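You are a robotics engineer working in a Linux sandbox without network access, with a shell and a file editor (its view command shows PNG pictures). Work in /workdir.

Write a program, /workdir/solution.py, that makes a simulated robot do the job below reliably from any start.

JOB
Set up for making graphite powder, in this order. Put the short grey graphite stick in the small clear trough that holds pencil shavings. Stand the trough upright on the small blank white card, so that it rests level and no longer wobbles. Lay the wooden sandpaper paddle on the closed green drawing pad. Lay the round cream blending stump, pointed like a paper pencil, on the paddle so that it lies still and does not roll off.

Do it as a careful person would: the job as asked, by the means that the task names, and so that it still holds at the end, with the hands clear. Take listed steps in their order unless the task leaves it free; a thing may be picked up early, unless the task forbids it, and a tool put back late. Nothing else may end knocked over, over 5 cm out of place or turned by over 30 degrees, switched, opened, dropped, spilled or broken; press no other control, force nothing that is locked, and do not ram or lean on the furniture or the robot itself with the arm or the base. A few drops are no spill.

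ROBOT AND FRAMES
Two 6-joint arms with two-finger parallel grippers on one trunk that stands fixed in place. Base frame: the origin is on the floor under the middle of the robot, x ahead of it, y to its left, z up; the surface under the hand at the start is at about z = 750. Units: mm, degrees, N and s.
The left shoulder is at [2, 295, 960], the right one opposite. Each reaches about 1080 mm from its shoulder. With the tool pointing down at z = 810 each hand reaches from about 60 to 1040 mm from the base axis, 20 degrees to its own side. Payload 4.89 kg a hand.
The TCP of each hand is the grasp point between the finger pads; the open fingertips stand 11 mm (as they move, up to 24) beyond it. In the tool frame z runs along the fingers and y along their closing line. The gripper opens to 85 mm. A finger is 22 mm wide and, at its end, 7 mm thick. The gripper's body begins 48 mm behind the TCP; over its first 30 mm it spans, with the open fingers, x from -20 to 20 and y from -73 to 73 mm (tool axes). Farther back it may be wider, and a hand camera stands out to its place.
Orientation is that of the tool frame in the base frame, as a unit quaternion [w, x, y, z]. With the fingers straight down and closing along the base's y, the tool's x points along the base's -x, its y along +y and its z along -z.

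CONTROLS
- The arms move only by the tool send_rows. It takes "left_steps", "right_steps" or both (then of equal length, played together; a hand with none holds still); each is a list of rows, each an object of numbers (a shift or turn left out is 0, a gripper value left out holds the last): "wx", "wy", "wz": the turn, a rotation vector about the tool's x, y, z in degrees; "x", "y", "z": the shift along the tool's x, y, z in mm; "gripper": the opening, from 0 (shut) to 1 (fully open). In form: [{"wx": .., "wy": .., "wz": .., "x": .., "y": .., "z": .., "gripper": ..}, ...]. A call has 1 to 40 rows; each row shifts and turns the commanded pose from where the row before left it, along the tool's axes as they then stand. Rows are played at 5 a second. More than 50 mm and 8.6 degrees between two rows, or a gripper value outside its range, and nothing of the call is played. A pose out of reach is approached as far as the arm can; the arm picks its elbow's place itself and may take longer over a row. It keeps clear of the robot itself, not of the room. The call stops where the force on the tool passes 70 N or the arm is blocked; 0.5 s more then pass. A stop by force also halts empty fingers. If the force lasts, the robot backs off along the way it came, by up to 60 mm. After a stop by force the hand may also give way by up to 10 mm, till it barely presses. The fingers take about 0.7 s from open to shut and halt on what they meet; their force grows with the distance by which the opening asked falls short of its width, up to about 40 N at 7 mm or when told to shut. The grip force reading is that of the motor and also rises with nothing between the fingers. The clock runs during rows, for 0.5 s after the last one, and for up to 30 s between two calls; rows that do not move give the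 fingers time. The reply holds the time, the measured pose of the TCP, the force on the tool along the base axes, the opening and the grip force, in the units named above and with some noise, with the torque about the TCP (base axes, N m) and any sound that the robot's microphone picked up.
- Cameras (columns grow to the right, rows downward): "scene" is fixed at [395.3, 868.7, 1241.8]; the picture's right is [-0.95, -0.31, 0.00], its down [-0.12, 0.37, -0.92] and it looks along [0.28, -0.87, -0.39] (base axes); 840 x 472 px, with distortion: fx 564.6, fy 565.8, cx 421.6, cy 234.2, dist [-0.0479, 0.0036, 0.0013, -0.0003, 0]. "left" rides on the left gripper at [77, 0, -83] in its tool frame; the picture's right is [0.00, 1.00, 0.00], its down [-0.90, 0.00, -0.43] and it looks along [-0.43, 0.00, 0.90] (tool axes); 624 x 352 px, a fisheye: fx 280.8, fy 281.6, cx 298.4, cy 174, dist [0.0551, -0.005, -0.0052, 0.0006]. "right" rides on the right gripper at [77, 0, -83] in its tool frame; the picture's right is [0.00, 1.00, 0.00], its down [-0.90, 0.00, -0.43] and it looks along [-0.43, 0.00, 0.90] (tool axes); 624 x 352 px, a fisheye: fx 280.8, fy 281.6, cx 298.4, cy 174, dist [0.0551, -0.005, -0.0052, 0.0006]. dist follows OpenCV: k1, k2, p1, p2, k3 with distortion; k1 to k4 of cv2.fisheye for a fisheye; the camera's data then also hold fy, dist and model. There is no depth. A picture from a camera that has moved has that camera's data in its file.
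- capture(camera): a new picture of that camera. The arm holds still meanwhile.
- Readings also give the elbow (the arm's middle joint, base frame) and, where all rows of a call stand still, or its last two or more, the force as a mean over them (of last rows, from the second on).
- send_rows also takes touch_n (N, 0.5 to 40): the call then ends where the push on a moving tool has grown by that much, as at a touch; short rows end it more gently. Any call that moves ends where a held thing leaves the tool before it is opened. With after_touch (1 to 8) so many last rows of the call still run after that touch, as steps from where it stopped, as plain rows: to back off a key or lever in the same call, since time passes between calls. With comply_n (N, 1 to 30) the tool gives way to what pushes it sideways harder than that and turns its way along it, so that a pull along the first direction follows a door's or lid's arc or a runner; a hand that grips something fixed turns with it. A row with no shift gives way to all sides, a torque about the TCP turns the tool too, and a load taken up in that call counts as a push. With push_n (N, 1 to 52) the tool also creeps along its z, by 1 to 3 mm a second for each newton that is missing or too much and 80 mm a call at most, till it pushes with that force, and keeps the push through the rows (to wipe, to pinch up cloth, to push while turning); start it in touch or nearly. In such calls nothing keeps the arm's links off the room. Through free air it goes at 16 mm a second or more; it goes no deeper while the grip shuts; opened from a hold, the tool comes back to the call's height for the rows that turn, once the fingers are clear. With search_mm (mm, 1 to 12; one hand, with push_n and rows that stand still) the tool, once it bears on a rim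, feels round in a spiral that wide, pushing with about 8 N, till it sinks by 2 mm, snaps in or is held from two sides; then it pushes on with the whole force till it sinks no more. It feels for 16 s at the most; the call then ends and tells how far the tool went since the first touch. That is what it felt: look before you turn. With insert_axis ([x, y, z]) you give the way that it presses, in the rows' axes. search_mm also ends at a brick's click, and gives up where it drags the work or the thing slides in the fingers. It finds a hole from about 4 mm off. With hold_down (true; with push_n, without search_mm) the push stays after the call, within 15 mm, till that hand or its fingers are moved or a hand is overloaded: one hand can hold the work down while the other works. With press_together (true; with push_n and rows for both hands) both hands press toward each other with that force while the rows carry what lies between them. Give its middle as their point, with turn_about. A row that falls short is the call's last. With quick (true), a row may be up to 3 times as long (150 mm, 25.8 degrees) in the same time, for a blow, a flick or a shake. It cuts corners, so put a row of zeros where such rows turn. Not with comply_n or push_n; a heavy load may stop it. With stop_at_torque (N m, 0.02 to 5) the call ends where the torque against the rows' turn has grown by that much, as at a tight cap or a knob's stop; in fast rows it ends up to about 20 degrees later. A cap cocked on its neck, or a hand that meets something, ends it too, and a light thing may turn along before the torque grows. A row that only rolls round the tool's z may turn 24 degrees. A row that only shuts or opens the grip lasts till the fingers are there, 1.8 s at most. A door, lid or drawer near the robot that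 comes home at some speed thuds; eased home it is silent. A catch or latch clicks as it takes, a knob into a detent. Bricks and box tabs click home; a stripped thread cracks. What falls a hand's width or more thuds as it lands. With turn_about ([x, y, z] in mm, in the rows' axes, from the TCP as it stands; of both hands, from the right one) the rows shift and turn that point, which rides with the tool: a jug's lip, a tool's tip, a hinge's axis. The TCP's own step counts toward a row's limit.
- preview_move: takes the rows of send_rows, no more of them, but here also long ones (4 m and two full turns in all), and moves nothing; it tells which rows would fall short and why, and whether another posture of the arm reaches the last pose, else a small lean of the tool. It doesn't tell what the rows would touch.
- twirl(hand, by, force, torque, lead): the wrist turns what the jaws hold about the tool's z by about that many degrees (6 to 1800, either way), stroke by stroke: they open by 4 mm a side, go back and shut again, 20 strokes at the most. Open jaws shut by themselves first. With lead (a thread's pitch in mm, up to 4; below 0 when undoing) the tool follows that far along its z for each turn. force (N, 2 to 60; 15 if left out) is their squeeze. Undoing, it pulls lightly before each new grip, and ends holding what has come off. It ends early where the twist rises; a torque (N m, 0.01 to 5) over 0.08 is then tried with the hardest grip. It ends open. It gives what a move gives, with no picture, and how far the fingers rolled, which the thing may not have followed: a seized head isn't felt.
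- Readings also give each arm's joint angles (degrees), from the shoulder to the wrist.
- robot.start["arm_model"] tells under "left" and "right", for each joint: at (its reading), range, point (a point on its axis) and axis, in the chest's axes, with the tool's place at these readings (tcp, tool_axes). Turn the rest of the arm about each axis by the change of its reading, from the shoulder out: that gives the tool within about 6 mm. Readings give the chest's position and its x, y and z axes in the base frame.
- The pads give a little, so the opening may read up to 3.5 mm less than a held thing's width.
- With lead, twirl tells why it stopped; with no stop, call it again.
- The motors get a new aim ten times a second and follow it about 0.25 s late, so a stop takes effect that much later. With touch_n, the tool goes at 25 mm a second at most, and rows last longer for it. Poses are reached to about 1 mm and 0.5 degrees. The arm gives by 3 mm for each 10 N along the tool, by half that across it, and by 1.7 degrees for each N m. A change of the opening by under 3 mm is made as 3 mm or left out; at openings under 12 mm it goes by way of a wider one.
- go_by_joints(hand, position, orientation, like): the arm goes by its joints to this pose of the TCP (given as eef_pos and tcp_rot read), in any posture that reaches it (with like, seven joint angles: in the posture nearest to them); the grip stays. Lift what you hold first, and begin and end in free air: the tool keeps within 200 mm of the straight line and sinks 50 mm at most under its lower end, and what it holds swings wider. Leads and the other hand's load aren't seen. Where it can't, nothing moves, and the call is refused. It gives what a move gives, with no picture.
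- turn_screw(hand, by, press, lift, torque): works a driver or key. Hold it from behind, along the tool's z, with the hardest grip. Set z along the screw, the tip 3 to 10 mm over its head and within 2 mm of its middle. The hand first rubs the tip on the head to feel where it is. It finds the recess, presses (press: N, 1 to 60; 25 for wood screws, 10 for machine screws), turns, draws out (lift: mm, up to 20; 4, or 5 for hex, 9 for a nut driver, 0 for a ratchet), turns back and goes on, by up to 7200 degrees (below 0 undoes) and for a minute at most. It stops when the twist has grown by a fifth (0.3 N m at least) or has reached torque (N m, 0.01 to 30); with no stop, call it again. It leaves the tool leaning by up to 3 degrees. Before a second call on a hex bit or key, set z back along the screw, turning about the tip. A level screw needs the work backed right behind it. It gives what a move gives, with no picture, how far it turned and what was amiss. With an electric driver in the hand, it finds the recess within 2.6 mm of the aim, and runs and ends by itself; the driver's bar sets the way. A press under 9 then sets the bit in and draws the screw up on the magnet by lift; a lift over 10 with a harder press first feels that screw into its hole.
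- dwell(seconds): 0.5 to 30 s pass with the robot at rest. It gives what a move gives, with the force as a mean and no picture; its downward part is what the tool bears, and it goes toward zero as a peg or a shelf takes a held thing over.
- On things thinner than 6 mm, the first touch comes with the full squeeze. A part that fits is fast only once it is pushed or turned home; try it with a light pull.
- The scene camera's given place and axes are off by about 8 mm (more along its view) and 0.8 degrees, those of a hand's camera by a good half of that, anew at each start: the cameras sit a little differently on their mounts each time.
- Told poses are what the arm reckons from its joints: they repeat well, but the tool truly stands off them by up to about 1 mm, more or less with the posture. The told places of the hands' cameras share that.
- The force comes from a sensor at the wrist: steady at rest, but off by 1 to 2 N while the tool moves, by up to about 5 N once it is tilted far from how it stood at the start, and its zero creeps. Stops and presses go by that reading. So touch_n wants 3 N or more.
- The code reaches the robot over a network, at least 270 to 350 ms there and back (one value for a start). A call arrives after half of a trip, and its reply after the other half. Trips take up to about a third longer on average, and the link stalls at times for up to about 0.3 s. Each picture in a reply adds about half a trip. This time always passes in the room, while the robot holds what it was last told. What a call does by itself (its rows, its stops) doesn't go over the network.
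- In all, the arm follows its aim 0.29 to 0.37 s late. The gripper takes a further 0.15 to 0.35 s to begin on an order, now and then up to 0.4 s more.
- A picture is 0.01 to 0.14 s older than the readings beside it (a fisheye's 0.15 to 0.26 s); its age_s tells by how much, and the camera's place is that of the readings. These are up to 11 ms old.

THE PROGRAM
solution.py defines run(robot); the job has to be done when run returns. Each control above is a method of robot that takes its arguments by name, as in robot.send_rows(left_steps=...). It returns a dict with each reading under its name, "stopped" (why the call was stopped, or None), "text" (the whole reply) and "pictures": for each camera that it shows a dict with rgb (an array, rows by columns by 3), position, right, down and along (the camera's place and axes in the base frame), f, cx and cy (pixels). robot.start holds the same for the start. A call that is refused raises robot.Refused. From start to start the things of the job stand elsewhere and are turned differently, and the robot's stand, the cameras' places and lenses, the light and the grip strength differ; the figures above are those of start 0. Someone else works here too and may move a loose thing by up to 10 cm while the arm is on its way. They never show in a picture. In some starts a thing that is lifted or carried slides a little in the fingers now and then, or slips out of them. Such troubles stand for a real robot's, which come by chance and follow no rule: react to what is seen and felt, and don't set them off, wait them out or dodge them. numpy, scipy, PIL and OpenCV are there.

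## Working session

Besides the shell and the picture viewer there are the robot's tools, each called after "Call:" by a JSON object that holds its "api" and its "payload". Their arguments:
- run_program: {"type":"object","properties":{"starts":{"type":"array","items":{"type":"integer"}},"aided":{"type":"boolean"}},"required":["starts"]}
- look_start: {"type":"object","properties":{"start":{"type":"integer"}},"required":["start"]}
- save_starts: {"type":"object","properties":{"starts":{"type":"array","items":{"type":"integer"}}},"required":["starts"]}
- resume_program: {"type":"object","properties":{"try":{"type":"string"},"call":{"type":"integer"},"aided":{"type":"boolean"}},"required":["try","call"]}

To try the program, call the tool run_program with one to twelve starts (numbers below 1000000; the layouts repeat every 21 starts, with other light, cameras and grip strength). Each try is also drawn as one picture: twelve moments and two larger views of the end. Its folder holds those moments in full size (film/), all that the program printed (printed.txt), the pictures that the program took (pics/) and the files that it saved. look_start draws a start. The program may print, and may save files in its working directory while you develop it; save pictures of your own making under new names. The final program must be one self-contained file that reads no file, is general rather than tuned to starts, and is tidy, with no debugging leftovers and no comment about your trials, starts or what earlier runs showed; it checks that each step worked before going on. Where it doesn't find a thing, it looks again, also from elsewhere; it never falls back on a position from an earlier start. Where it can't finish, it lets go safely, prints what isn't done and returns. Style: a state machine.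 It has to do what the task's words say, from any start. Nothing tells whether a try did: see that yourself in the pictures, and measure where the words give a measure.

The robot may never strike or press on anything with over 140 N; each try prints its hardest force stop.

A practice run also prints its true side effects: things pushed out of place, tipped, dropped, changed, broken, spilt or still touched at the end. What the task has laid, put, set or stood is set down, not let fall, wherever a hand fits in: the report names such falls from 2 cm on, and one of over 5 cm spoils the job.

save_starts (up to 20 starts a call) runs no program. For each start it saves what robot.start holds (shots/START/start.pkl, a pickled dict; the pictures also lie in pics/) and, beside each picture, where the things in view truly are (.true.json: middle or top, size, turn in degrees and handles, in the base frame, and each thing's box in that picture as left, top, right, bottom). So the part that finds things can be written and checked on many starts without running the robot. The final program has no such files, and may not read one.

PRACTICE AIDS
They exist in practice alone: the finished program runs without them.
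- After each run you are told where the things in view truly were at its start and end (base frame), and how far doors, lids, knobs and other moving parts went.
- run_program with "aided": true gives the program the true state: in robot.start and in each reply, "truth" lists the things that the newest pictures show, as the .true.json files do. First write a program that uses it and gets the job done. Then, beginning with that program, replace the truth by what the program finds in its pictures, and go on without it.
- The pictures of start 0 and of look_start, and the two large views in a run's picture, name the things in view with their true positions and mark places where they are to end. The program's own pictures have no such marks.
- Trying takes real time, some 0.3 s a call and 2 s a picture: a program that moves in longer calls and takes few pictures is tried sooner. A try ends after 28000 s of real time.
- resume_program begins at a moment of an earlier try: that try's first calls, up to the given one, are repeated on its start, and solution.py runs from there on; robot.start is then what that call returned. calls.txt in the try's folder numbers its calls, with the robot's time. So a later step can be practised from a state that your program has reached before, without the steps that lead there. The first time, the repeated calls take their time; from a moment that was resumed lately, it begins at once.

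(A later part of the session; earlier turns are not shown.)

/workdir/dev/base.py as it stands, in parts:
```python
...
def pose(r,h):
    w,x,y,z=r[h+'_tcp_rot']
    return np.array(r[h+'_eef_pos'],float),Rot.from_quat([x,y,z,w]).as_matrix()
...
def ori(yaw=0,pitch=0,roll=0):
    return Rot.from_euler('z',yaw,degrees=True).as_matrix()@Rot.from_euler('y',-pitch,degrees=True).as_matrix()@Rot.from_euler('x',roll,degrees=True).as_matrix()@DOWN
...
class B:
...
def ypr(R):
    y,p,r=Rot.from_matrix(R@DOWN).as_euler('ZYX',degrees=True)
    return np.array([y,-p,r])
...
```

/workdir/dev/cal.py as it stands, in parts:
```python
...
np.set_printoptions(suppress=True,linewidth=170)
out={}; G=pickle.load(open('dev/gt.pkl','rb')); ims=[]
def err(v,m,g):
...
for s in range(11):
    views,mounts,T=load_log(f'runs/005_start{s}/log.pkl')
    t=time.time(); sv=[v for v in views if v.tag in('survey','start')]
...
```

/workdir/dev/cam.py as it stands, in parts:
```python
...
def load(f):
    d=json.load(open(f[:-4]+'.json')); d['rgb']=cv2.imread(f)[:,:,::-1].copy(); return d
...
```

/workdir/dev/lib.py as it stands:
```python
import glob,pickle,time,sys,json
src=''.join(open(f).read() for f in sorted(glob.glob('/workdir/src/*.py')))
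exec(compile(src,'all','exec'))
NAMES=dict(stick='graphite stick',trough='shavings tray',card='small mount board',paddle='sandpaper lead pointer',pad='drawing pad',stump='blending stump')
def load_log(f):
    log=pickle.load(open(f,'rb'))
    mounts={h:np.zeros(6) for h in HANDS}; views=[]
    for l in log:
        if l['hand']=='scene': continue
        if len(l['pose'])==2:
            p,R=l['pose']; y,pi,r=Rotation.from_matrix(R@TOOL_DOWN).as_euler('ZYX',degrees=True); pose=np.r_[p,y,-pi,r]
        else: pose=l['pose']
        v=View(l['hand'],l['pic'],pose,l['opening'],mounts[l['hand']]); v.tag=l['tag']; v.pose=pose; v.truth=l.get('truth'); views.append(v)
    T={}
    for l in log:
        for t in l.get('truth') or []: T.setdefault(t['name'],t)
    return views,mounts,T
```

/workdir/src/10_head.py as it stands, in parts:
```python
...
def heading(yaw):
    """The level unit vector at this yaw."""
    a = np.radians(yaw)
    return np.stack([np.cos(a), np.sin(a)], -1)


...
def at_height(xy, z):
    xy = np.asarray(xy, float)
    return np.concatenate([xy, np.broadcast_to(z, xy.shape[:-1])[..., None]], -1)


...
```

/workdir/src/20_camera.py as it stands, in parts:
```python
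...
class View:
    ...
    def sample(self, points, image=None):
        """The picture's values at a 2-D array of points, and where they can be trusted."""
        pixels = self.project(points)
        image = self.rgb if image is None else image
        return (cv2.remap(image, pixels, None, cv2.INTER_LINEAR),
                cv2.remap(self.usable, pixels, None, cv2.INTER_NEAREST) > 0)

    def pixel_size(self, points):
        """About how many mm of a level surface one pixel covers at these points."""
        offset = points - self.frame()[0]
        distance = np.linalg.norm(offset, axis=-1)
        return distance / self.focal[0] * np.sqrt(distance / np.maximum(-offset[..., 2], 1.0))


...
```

View /workdir/view/a.png

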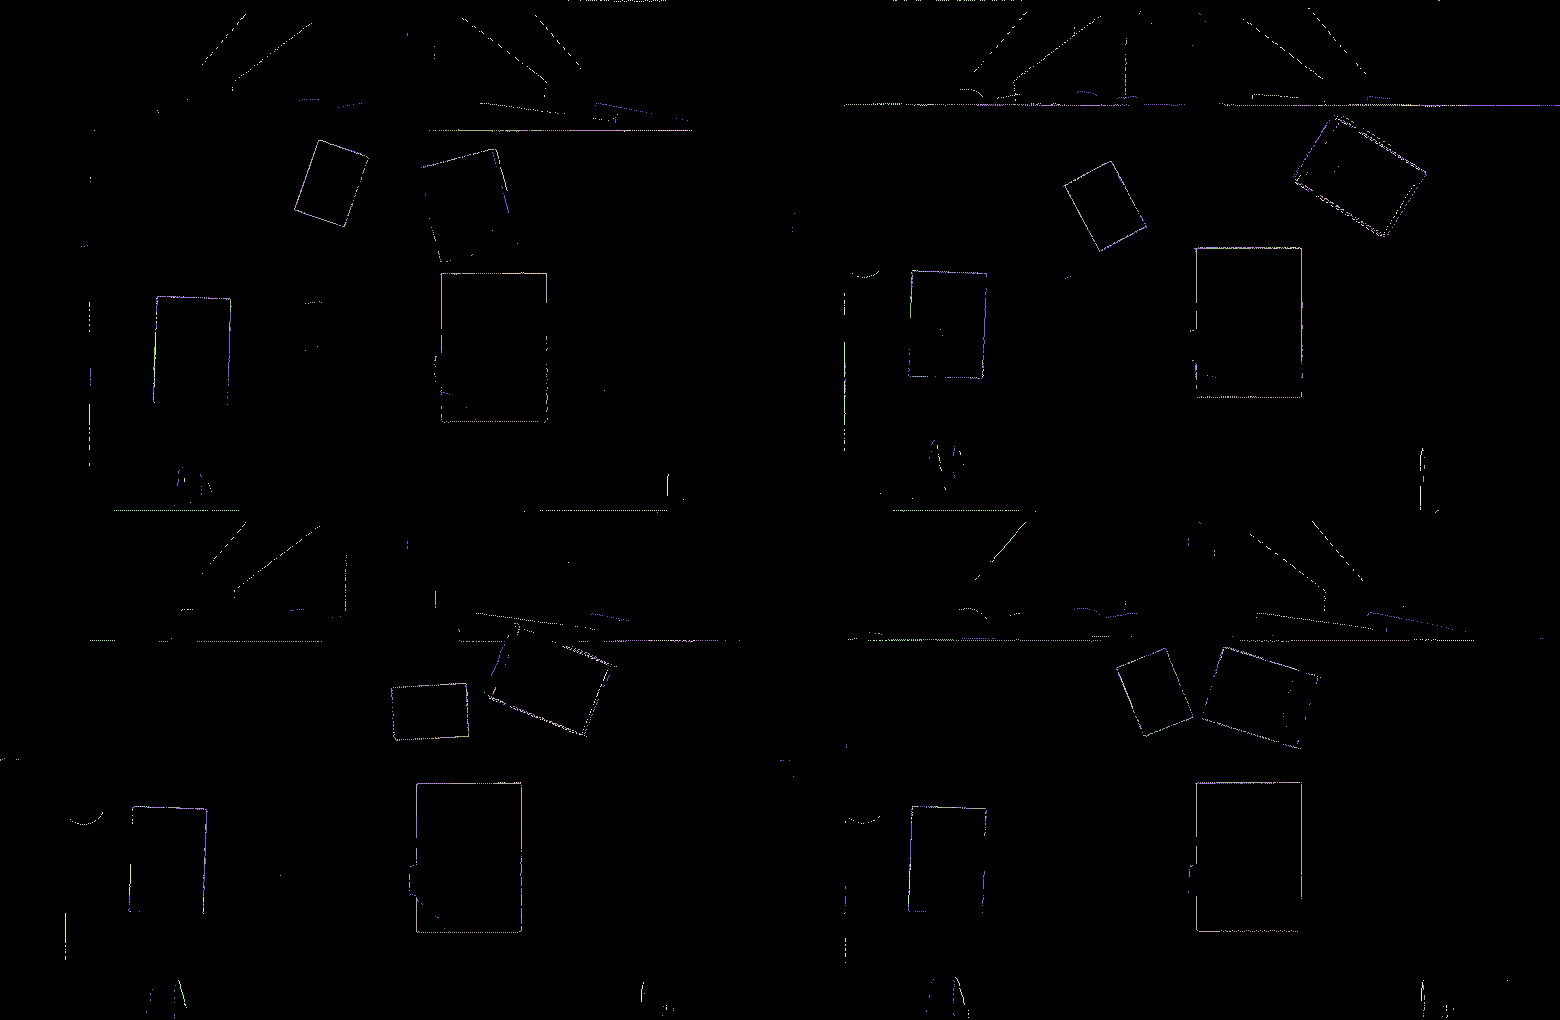

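```bash
cd /workdir; cat > dev/shapes.py <<'E'
import sys; sys.path.insert(0,'dev')
from lib import *
G=pickle.load(open('dev/gt.pkl','rb'))
def patch(v,c,yaw,z,L,W,res):
    a,b=np.meshgrid(np.arange(-L/2,L/2,res)+res/2,np.arange(-W/2,W/2,res)+res/2)
    xy=np.array(c[:2])+a[...,None]*heading(yaw)+b[...,None]*heading(yaw+90)
    im,ok=v.sample(at_height(xy,z)); return im
rows=[]
for s in (2,5,6,7,8):
    views,mounts,T=load_log(f'runs/005_start{s}/log.pkl')
    for h in HANDS: mounts[h][:]=G[s][h]
    V={v.tag:v for v in views}; r=[]
    for n,ax,z,L,W in(('paddle',0,757,200,50),('stump',0,755.5,160,50),('stick',90,756,70,50),('trough',90,754,110,50)):
        t=T[NAMES[n]]
        if n=='trough': im=cv2.resize(patch(V[NAMES[n]],t['centre'],t['yaw']+ax,z,130,100,1/3.5),(0,0),fx=.5,fy=.5,interpolation=cv2.INTER_AREA)
        else:
            im=patch(V[NAMES[n]],t['centre'],t['yaw']+ax,z,L,W,1/3.5)
            for k in range(-int(L/20)*10,int(L/2)+1,10): x=int((k+L/2)*3.5); im[:8 if k else 16,min(x,im.shape[1]-1)]=(255,0,0)
        r.append(im[:175])
    rows.append(np.hstack(r))
cv2.imwrite('view/a.png',np.vstack(rows)[:,:,::-1].clip(0,255).astype(np.uint8))
# colours
for s in range(11):
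    views,mounts,T=load_log(f'runs/005_start{s}/log.pkl')
    for h in HANDS: mounts[h][:]=G[s][h]
    line=''
    for n,ax,z,off,L,W in(('card',0,751,0,60,60),('pad',90,760,0,100,100),('paddle',0,758,40,60,16),('paddle',0,755,-55,40,12),('stump',0,756,0,80,4),('stick',90,756,0,30,3),('trough',90,754,10,40,40)):
        t=T[NAMES[n]]; c=np.array(t['centre'][:2])+off*heading(t['yaw']+ax); X=at_height(c,z)
        vs=[v for v in views if v.sample(X[None,None])[1][0,0] and v.tag in('survey','start')]
        v=min(vs,key=lambda v:v.pixel_size(X))
        col=np.median(patch(v,c,t['yaw']+ax,z,L,W,1).reshape(-1,3),0)
        line+=' %s %3d,%3d,%3d'%(n[:4],*col)
        if n=='stick': line+=' (%3d,%3d,%3d)'%tuple(np.median(patch(v,c,t['yaw']+ax,z,60,40,1).reshape(-1,3),0))
    print(s,line)
E
python3 dev/shapes.py
```

```text
0  card 208,204,205 pad 171,205,210 padd 164,134, 89 padd 207,177,145 stum 255,254,254 stic  77, 76, 90 ( 32, 23, 19) trou  99, 78, 64
1  card 229,230,231 pad 254,254,254 padd 198,167,108 padd 190,169,139 stum 255,254,252 stic  98,101,109 ( 44, 36, 27) trou 130,108, 87
2  card 238,243,243 pad 224,236,233 padd 215,189,129 padd 218,203,166 stum 225,220,208 stic 113,107,110 ( 43, 27, 19) trou 146,114, 84
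3  card 254,254,254 pad 188,226,227 padd 227,194,132 padd 246,217,169 stum 241,239,234 stic  76, 77, 85 ( 29, 23, 16) trou 121, 98, 76
4  card 254,254,254 pad 228,244,238 padd 224,182,115 padd 240,202,150 stum 233,219,207 stic 134,129,136 ( 69, 52, 39) trou 153,122, 95
5  card 234,231,233 pad 184,205,199 padd 232,198,133 padd 249,222,172 stum 232,223,216 stic  97, 94, 98 ( 50, 39, 27) trou 159,132,105
6  card 255,247,245 pad 226,247,243 padd 214,179,121 padd 228,196,151 stum 255,253,246 stic 104,101,110 ( 52, 39, 29) trou 121, 95, 73
7  card 221,224,226 pad 177,207,206 padd 194,166,111 padd 212,187,144 stum 254,251,247 stic  89, 92,102 ( 40, 31, 24) trou 102, 85, 68
8  card 248,254,254 pad 213,226,225 padd 214,200,144 padd 228,223,194 stum 235,232,228 stic  78, 84, 95 ( 33, 26, 20) trou 155,141,122
9  card 253,253,253 pad 162,192,193 padd 254,234,157 padd 254,254,204 stum 238,241,239 stic 109,108,116 ( 46, 34, 25) trou 160,133,106
10  card 254,254,253 pad 230,249,240 padd 181,145, 85 padd 217,188,146 stum 254,251,243 stic  89, 85, 88 ( 43, 30, 21) trou 135,106, 78
```

View /workdir/view/a.png

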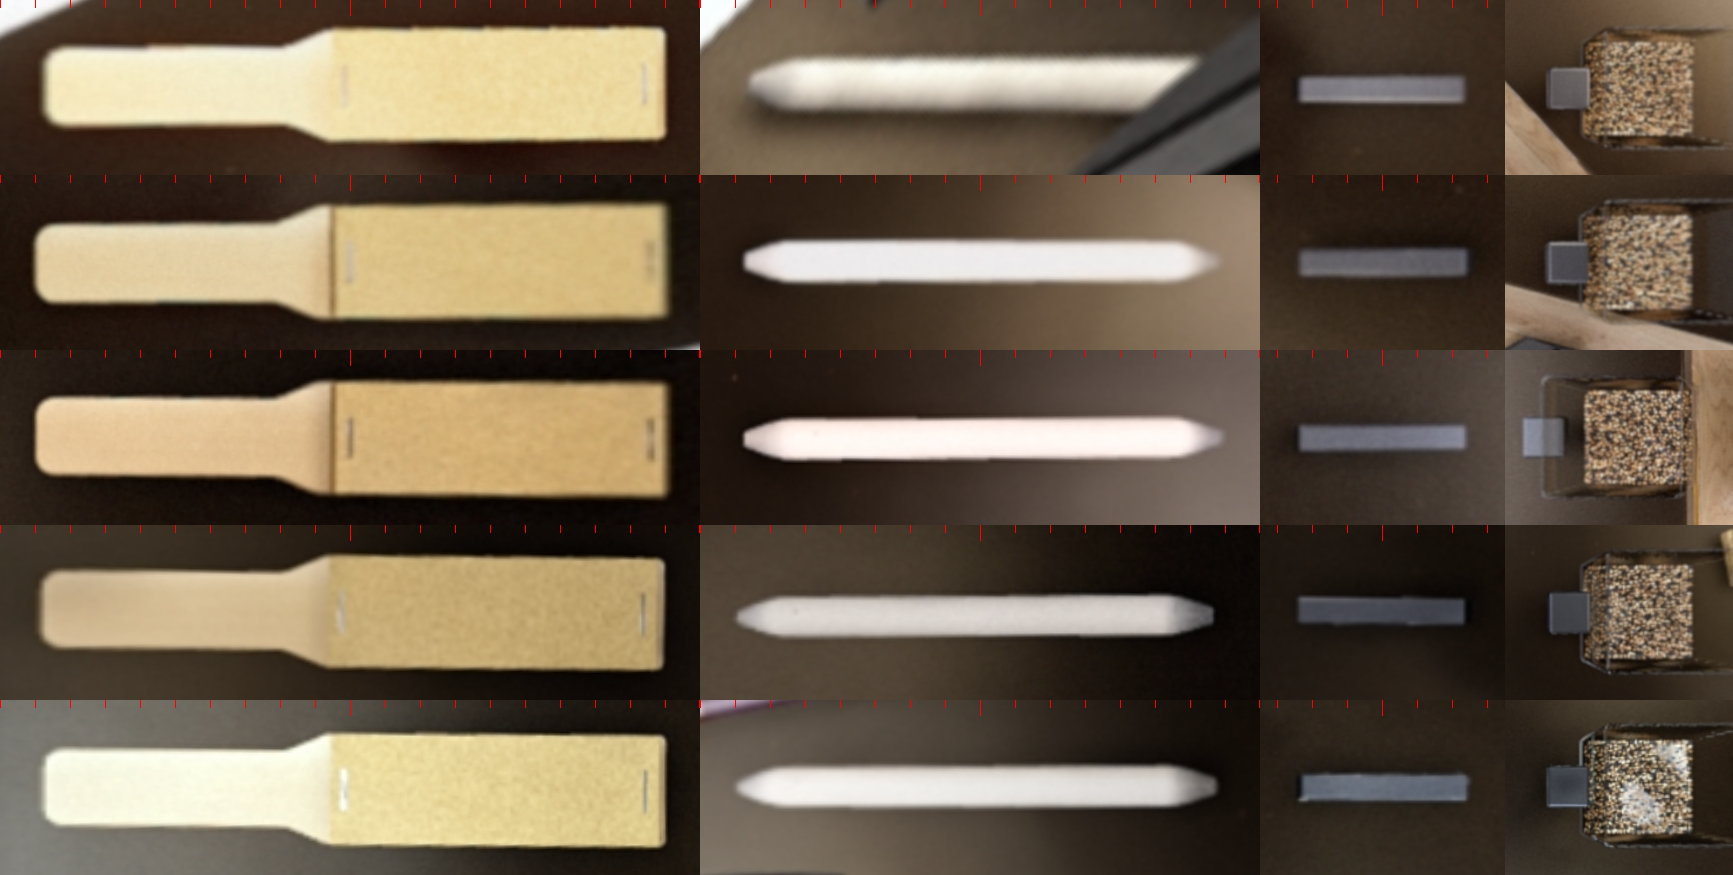

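```bash
cd /workdir; cat dev/base.py > solution.py; cat >> solution.py <<'E'
import sys
def tipr(w): return np.sqrt(57.5**2-(37-(85-w)/2)**2)-33
def run(robot):
    sys.stdout=open('out.txt','w')
    b=B(robot); log=[]
    cmd={h:np.r_[pose(b.r,h)[0],ypr(pose(b.r,h)[1])] for h in('left','right')}
    T={t['name']:t for t in robot.start['truth']}
    def cap(h,tag):
        r=b.cap(h); log.append(dict(tag=tag,hand=h,pic=r['pictures'][h],pose=pose(b.r,h),opening=b.r[h+'_opening'],truth=r.get('truth')))
        T.update({t['name']:t for t in r['truth']})
    def go(h,g,step=45,grip=None,note='',**kw):
        a0=cmd[h];a1=np.array(g,float)
        n=int(max(1,np.ceil(np.linalg.norm(a1[:3]-a0[:3])/step),np.ceil(np.linalg.norm(a1[3:]-a0[3:])/8)))
        out=[];p,R=a0[:3],ori(*a0[3:])
        for i in range(1,n+1):
            a=a0+(a1-a0)*i/n; Rn=ori(*a[3:]); d=R.T@(a[:3]-p); w=Rot.from_matrix(R.T@Rn).as_rotvec(degrees=True)
            row=dict(zip(['x','y','z','wx','wy','wz'],map(float,[*d,*w])))
            if grip is not None: row['gripper']=grip/85
            out.append(row); p,R=a[:3],Rn
        b.r=robot.send_rows(**{h+'_steps':out},**kw); p,R=pose(b.r,h); m=np.r_[p,ypr(R)]
        print(note,h,np.round(g,1),'err',(m-g).round(1),b.r['stopped'],'F',b.r[h+'_wrist_force'],'open',b.r[h+'_opening'],b.r[h+'_grasp_force'],'t',b.r['t'],{k:v for k,v in b.r.items() if not k.startswith(('left','right','chest')) and k not in('text','truth','pictures','t','stopped')})
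        cmd[h]=m if b.r['stopped'] else a1
    def grip(h,w):
        b.r=robot.send_rows(**{h+'_steps':[{'gripper':w/85}]}); print('grip',w,'->',b.r[h+'_opening'],b.r[h+'_grasp_force'],b.r['stopped'],'F',b.r[h+'_wrist_force'],'t',b.r['t'],pose(b.r,h)[0]-cmd[h][:3])
    def job(h,name,axis,off,width,op,sq,zt,goal,gyaw,dz,rel):
        t=T[name]; yaw=(t['yaw']+axis+90)%180-90; a=np.radians(t['yaw']+axis); x,y=np.array(t['centre'][:2])+off*np.array([np.cos(a),np.sin(a)])
        z=zt+tipr(width)
        go(h,[x,y,870,yaw,0,0],grip=op)
        if name=='graphite stick':
            go(h,[x,y,z+8,yaw,0,0]); go(h,[x,y,z-8,yaw,0,0],step=2,touch_n=3,note='desk touch'); print('tip z',cmd[h][2]-tipr(op)); go(h,[x,y,z+8,yaw,0,0])
        go(h,[x,y,z+10,yaw,0,0]); go(h,[x,y,z,yaw,0,0],touch_n=4); cap(h,'down '+name)
        grip(h,sq); go(h,[x,y,z+20,yaw,0,0],step=10); cap(h,'held '+name); go(h,[x,y,z+55,yaw,0,0])
        gyaw=(gyaw-yaw+90)%180-90+yaw
        go(h,[*goal,z+55,gyaw,0,0],step=30); cap(h,'over '+name)
        go(h,[*goal,z+dz+8,gyaw,0,0],step=15); go(h,[*goal,z+dz-4,gyaw,0,0],step=1,touch_n=3,note='set'); print('dz',cmd[h][2]-z)
        cap(h,'set '+name); grip(h,rel); cap(h,'open '+name)
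        go(h,[*goal,z+dz+20,gyaw,0,0],step=5); go(h,[*goal,870,gyaw,0,0],grip=None); cap(h,'after '+name); print(T[name])
    cap('right','x'); cap('left','x')
    go('left',[560,480,1000,0,0,0]); cap('left','x')
    t=T['shavings tray']; a=np.radians(t['yaw']+90)
    job('right','graphite stick',90,0,7,26,3,751.5,np.array(t['centre'][:2])+10*np.array([np.cos(a),np.sin(a)]),t['yaw']+90,4,14)
    job('right','shavings tray',90,10,58,80,54,764,T['small mount board']['centre'][:2],T['small mount board']['yaw'],2,76)
    job('right','sandpaper lead pointer',0,15,32,50,28,751.5,T['drawing pad']['centre'][:2],T['drawing pad']['yaw']+90,10,44)
    go('right',[500,-350,950,0,0,0])
    t=T['sandpaper lead pointer']; a=np.radians(t['yaw'])
    job('left','blending stump',0,0,11,30,7,751.5,np.array(t['centre'][:2])+30*np.array([np.cos(a),np.sin(a)]),t['yaw'],19,20)
    for i in range(3):
        robot.dwell(seconds=5); cap('left','wait'); print(T['blending stump'])
    pickle.dump(log,open('log.pkl','wb')); sys.stdout.close(); sys.stdout=sys.__stdout__
E
```

```text
(no output)
```

Call:
{"api": "run_program", "payload": {"starts": [6], "aided": true}}

```text
start 6: the program ran to its end; ended at 138 s after 86 calls; force stops 0; side effects: none; picture: runs/006_start6/film.png
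truly, at the start (base frame, mm): graphite stick middle [496.0, -302.0, 753.0], turned -90.0 degrees; shavings tray middle [427.0, -122.0, 769.0], turned 91.0 degrees; small mount board middle [592.0, 60.0, 751.0], turned -59.0 degrees; sandpaper lead pointer middle [685.0, -232.0, 754.0], turned 84.0 degrees; drawing pad middle [465.0, 317.0, 755.0], turned 161.0 degrees; blending stump middle [696.0, 378.0, 755.0], turned -15.0 degrees; drawing pencil middle [807.0, 170.0, 754.0], turned 71.0 degrees; sketch sheet middle [825.0, 208.0, 750.0], its own corners [[676.0, 312.0, 750.0], [677.0, 102.0, 750.0], [974.0, 103.0, 750.0], [973.0, 313.0, 750.0]], 100% lying open; drawing pencil middle [798.0, 54.0, 753.0], turned -1.0 degrees; drawing pencil middle [803.0, 46.0, 753.0], turned -1.0 degrees; drawing pencil middle [805.0, 38.0, 753.0], turned -1.0 degrees; battery eraser middle [784.0, -144.0, 759.0], turned -6.0 degrees; yellow artificial flower bunch middle [894.0, 70.0, 782.0], turned -90.0 degrees; eraser button middle [804.0, -147.0, 769.0], slid to -0.0 (shut 0.0, open 2.0); blue artificial flower bunch middle [897.0, 58.0, 784.0], turned -90.0 degrees; sharpener crank middle [625.0, -627.0, 830.0], turned to 90.0 degrees (shut 0.0, open 360.0)
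truly, at the end (base frame, mm): graphite stick middle [592.0, 60.0, 760.0], turned -147.0 degrees; shavings tray middle [598.0, 50.0, 771.0], turned 31.0 degrees; small mount board middle [592.0, 60.0, 751.0], turned -59.0 degrees; sandpaper lead pointer middle [461.0, 303.0, 764.0], turned 71.0 degrees; drawing pad middle [465.0, 317.0, 755.0], turned 161.0 degrees; blending stump middle [471.0, 332.0, 774.0], turned 71.0 degrees; sharpener crank middle [625.0, -627.0, 830.0], turned to 90.0 degrees (shut 0.0, open 360.0); left desk drawer middle [600.0, 570.0, 654.0], slid to 0.0 (shut 0.0, open 330.0); right desk drawer middle [600.0, -170.0, 654.0], slid to 0.0 (shut 0.0, open 330.0); shading study middle [830.0, -395.0, 751.0], turned -2.0 degrees; drawing pencil middle [807.0, 170.0, 754.0], turned 71.0 degrees; sketch sheet middle [825.0, 208.0, 750.0], its own corners [[676.0, 312.0, 750.0], [677.0, 102.0, 750.0], [974.0, 103.0, 750.0], [973.0, 313.0, 750.0]], 100% lying open; battery eraser middle [784.0, -144.0, 759.0], turned -6.0 degrees; blending brush middle [830.0, 500.0, 754.0], turned 0.0 degrees; block eraser middle [750.0, -75.0, 756.0], turned 10.0 degrees; drawing pencil middle [798.0, 54.0, 753.0], turned -1.0 degrees
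truly, parts that move: eraser button slides from 0 (shut) to 2 (open) mm: -0 at the start, -0 to -0 on the way, -0 at the end; sharpener crank turns from 0 (shut) to 360 (open) degrees: 90 at the start, 90 to 90 on the way, 90 at the end; left desk drawer slides from 0 (shut) to 330 (open) mm: 0 at the start, 0 to 0 on the way, 0 at the end; right desk drawer slides from 0 (shut) to 330 (open) mm: 0 at the start, 0 to 0 on the way, 0 at the end; eraser nib turns from 0 (shut) to 360 (open) degrees: -0 at the start, -0 to -0 on the way, -0 at the end
```

```bash
cd /workdir; sed 's/\.  */ /g; s/  */ /g; s/right /R /; s/left /L /; s/None//; s/{}//' runs/006_start6/out.txt | cut -c1-250; python3 - <<'E'
import pickle,cv2,numpy as np
log=pickle.load(open('/workdir/runs/006_start6/log.pkl','rb'))
ims=[]
for l in log:
    if l['tag'].split()[0] in('held','over','set','after'):
        im=l['pic']['rgb'][:,80:520,::-1].copy(); cv2.putText(im,l['tag'],(5,15),0,.5,(0,0,255)); ims.append(im)
cv2.imwrite('/workdir/view/a.png',np.vstack([np.hstack(ims[i:i+4]) for i in range(0,16,4)]))
E
```

```text
 L [ 560 480 1000 0 0 0] err [-0.5 0 0.5 0 0.1 -0.2]  F [0.3, -0.6, 0.6] open 85.2 0.1 t 3.3 
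 R [ 496 -302 870 0 0 0.] err [ 0.4 0 -0.3 0 -0.2 0 ]  F [0.4, -0.1, 0.2] open 26.4 0.1 t 5.8 
 R [ 496 -302 784 0 0 0.] err [-0.1 0.8 0.4 0 -0.2 0 ]  F [-0.1, -1.0, 0.6] open 26.4 0.1 t 7.2 
desk touch R [ 496 -302 768 0 0 0.] err [ 0.2 0 6 0 -0.1 0 ] stopped in row 7 (right hand): the force on the tool changed by as much as was asked; the commanded pose now lies on the row's line, as far along as the tool got F [0.4, -0.5, 1.2] open 26.
tip z 749.9912287450431
 R [ 496 -302 784 0 0 0.] err [-0.1 0 -0.5 0 -0.1 0 ]  F [0.5, -0.4, -0.4] open 26.4 0.0 t 10.8 
 R [ 496 -302 786 0 0 0.] err [ 0 0 -0.6 0 -0.1 0 ]  F [-0.2, -0.3, -0.7] open 26.4 0.0 t 12.0 
 R [ 496 -302 776 0 0 0.] err [ 0.1 0 -0.5 0 -0.1 0 ]  F [-0.1, -0.1, 0.0] open 26.4 0.1 t 13.4 
grip 3 -> 6.8 26.8  F [-0.4, 0.0, 0.3] t 15.6 [ 0.2 0 -0.36520686]
 R [ 496 -302 796 0 0 0.] err [-0.2 0 -0.7 0 -0.1 0 ]  F [1.0, -0.6, -0.3] open 6.8 26.9 t 17.0 
 R [ 496 -302 831 0 0 0.] err [ 0 -0.2 -0.1 0 -0 0 ]  F [0.6, -1.0, -0.3] open 6.8 26.9 t 18.7 
 R [ 417 -122.2 831 1 0 0 ] err [-0.4 0.7 -0.3 0 0.3 0.1]  F [-0.1, -0.9, -0.2] open 6.8 27.1 t 21.1 
 R [ 417 -122.2 788 1 0 0 ] err [-0 0.3 -0.1 0 0.1 0.1]  F [0.3, 0.2, 0.3] open 6.8 25.9 t 23.3 
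set R [ 417 -122.2 776 1 0 0 ] err [0.3 0.4 3.5 0 0.1 0.1] stopped in row 10 (right hand): the force on the tool changed by as much as was asked; the commanded pose now lies on the row's line, as far along as the tool got F [0.4, -0.6, 0.5] open 6.8 
dz 3.534793135324094
grip 14 -> 14.0 0.1  F [0.1, -0.5, 0.3] t 28.3 [0 0 0.]
 R [ 417 -122.2 800 1 0 0 ] err [-0.7 -0.1 0.1 0 0.1 0.1]  F [0.1, -0.9, -0.3] open 14.0 0.1 t 30.8 
 R [ 417 -122.2 870 1 0 0 ] err [-0.5 -0.3 -0.1 0 0.2 0.2]  F [0.7, 0.3, -0.7] open 14.0 0.1 t 32.2 
{'name': 'graphite stick', 'centre': [417.0, -122.0, 758.0], 'size': [7.0, 47.0, 7.0], 'yaw': -89.0, 'tilt': 1, 'foot_top_z': [754.0, 761.0]}
 R [ 417 -122.2 870 1 0 0 ] err [-0.5 -0.3 0 0 0.1 0.1]  F [0.8, 0.1, -0.6] open 80.0 0.1 t 34.7 
 R [ 417 -122.2 793.5 1 0 0 ] err [-0.9 -0.1 -0.5 0 0.1 0.1]  F [-0.1, -0.5, 0.2] open 80.0 0.1 t 36.1 
 R [ 417 -122.2 783.5 1 0 0 ] err [-0.7 -0 0 0 0.1 0.1]  F [0.4, -0.4, 0.4] open 80.0 0.0 t 37.5 
grip 54 -> 58.0 17.3  F [0.3, -0.4, 0.5] t 39.9 [-0.80152305 -0.02547594 0.22143295]
 R [ 417 -122.2 803.5 1 0 0 ] err [-0.9 -0.2 -0.2 0 0.1 0.2]  F [-0.5, -0.3, -0.5] open 58.0 17.1 t 41.3 
 R [ 417 -122.2 838.5 1 0 0 ] err [-0.9 -0.1 0.2 0 0.1 0.2]  F [0.0, 0.2, 0.0] open 58.0 17.1 t 43.1 
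 R [592 60 838.5 -59 0 0 ] err [-0.1 -0.5 -0.6 -0.1 0.3 -0.1]  F [0.0, -0.2, -0.5] open 58.0 17.6 t 45.9 
 R [592 60 793.5 -59 0 0 ] err [ 0.2 -0.5 -0.3 -0.1 0.3 0 ]  F [0.2, -0.2, 0.5] open 58.0 17.0 t 48.0 
set R [592 60 781.5 -59 0 0 ] err [ 0.3 -0.1 4.3 -0.1 0.2 -0 ] stopped in row 11 (right hand): the force on the tool changed by as much as was asked; the commanded pose now lies on the row's line, as far along as the tool got F [0.5, 0.4, 1.2] open 5
dz 2.3214329463922923
grip 76 -> 76.0 0.0  F [0.1, 0.0, 0.9] t 53.1 [-0.1 0 0 ]
 R [592 60 805.5 -59 0 0 ] err [-0.3 -0.6 -0.7 -0.1 0.2 -0 ]  F [0.0, 0.3, -0.1] open 76.0 0.1 t 55.5 
 R [592 60 870 -59 0 0.] err [-0.5 -0.8 -0.6 -0.1 0.2 0.1]  F [0.1, -0.6, -0.2] open 76.0 0.0 t 57.0 
{'name': 'shavings tray', 'centre': [598.0, 50.0, 771.0], 'size': [58.0, 88.0, 38.0], 'yaw': 31.0, 'tilt': 0, 'foot_top_z': [752.0, 790.0]}
 R [ 686.6 -217.1 870 84 0 0 ] err [-0.4 -0.5 -0.3 -0 0.3 0 ]  F [0.7, 0.4, -0.1] open 50.0 0.1 t 62.1 
 R [ 686.6 -217.1 785 84 0 0 ] err [-0.6 -0.9 -0.6 -0.2 0.2 0 ]  F [0.3, 0.1, 0.1] open 50.0 0.1 t 63.6 
 R [ 686.6 -217.1 775 84 0 0 ] err [-0.7 -0.8 -0.1 -0.2 0.2 0 ]  F [0.0, -0.1, 0.4] open 50.0 0.1 t 65.0 
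grip 28 -> 32.0 17.4  F [-0.5, -0.2, 0.3] t 67.5 [-0.66792695 -0.81782843 -0.1331761 ]
 R [ 686.6 -217.1 795 84 0 0 ] err [-0.6 -0.6 -0.4 -0.2 0.2 0 ]  F [0.0, -0.1, -0.7] open 32.0 17.1 t 68.9 
 R [ 686.6 -217.1 830 84 0 0 ] err [-0.9 -0.7 -0.6 -0.1 0.1 0.1]  F [0.4, 0.5, -0.5] open 32.0 17.5 t 70.6 
 R [465 317 830 71 0 0.] err [ 0 0 -0 0 -0 0.2]  F [0.5, -0.1, -0.1] open 32.0 17.2 t 75.7 
 R [465 317 793 71 0 0.] err [ 0.3 -0.5 0.4 0 -0 0.2]  F [-0.4, 0.0, 0.5] open 32.0 17.6 t 77.8 
set R [465 317 781 71 0 0.] err [ 0.5 0.2 3.8 -0.1 0.1 0.2] stopped in row 12 (right hand): the force on the tool changed by as much as was asked; the commanded pose now lies on the row's line, as far along as the tool got F [-0.2, 0.0, 0.7] open 32.
dz 9.766823899589667
grip 44 -> 44.0 0.0  F [0.2, 0.1, 0.5] t 83.3 [0 0 0.]
 R [465 317 805 71 0 0.] err [-0.8 -0.3 -0.1 0 -0.3 -0.1]  F [0.0, -0.1, -0.7] open 44.4 0.0 t 85.9 
 R [465 317 870 71 0 0.] err [-0.5 -0.4 -0.2 0 -0.3 -0.1]  F [-0.1, 0.3, 0.4] open 44.4 0.1 t 87.3 
{'name': 'sandpaper lead pointer', 'centre': [461.0, 303.0, 764.0], 'size': [180.0, 32.0, 9.0], 'yaw': 71.0, 'tilt': 0, 'foot_top_z': [760.0, 769.0]}
 R [ 500 -350 950 0 0 0] err [-1.2 -0.1 0.8 0.1 0.3 -0.2]  F [0.6, 0.7, 0.1] open 44.0 0.1 t 92.1 
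 L [696 378 870 -15 0 0.] err [-0.5 0.2 0.5 0.1 0 -0.1]  F [0.2, 0.8, 0.3] open 30.4 0.0 t 94.1 
 L [696 378 786 -15 0 0.] err [-0.3 0.2 0.7 0.1 0.1 -0.2]  F [0.1, 0.2, 0.0] open 30.4 0.1 t 95.5 
 L [696 378 776 -15 0 0.] err [-0.4 0.2 0.3 0.1 0.2 -0.1]  F [0.0, 0.0, 0.4] open 30.4 0.1 t 96.9 
grip 7 -> 11.2 17.4  F [-0.1, -0.1, 0.5] t 99.0 [-0.3 0.2 0.4]
 L [696 378 796 -15 0 0.] err [-0.4 0.1 0.5 0.1 0.4 -0.1]  F [0.4, 0.1, -0.1] open 11.2 17.5 t 100.5 
 L [696 378 831 -15 0 0.] err [-0.3 0.1 0.7 0.1 -0.1 0.1]  F [0.1, 0.2, 0.4] open 11.2 17.4 t 102.2 
 L [470.8 331.4 831 71 0 0 ] err [ 0.5 0.2 -0.1 0 0.1 -0.2]  F [0.5, -0.1, 0.7] open 11.2 17.6 t 106.2 
 L [470.8 331.4 803 71 0 0 ] err [ 1.2 0.3 0.5 0 0.1 -0.2]  F [0.3, 0.0, 0.4] open 11.2 16.6 t 108.1 
set L [470.8 331.4 791 71 0 0 ] err [ 0.6 -0.1 4.3 0 0.1 -0.1] stopped in row 11 (left hand): the force on the tool changed by as much as was asked; the commanded pose now lies on the row's line, as far along as the tool got F [0.5, 0.4, 1.0] open 11
dz 19.299999999999955
grip 20 -> 20.0 0.0  F [0.3, 0.2, 0.1] t 114.2 [-1.1 -0.3 -0.1]
 L [470.8 331.4 815 71 0 0 ] err [-0.5 0.4 -0.4 0 0.1 -0.2]  F [0.0, 0.4, -0.2] open 20.0 0.0 t 116.5 
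 L [470.8 331.4 870 71 0 0 ] err [-0.8 0.4 -0.3 0 -0.2 -0 ]  F [0.2, 0.4, 0.0] open 20.0 0.0 t 117.9 
{'name': 'blending stump', 'centre': [471.0, 332.0, 774.0], 'size': [135.0, 11.0, 11.0], 'yaw': 71.0, 'tilt': 0, 'foot_top_z': [769.0, 780.0]}
{'name': 'blending stump', 'centre': [471.0, 332.0, 774.0], 'size': [135.0, 11.0, 11.0], 'yaw': 71.0, 'tilt': 0, 'foot_top_z': [769.0, 780.0]}
{'name': 'blending stump', 'centre': [471.0, 332.0, 774.0], 'size': [135.0, 11.0, 11.0], 'yaw': 71.0, 'tilt': 0, 'foot_top_z': [769.0, 780.0]}
{'name': 'blending stump', 'centre': [471.0, 332.0, 774.0], 'size': [135.0, 11.0, 11.0], 'yaw': 71.0, 'tilt': 0, 'foot_top_z': [769.0, 780.0]}
```

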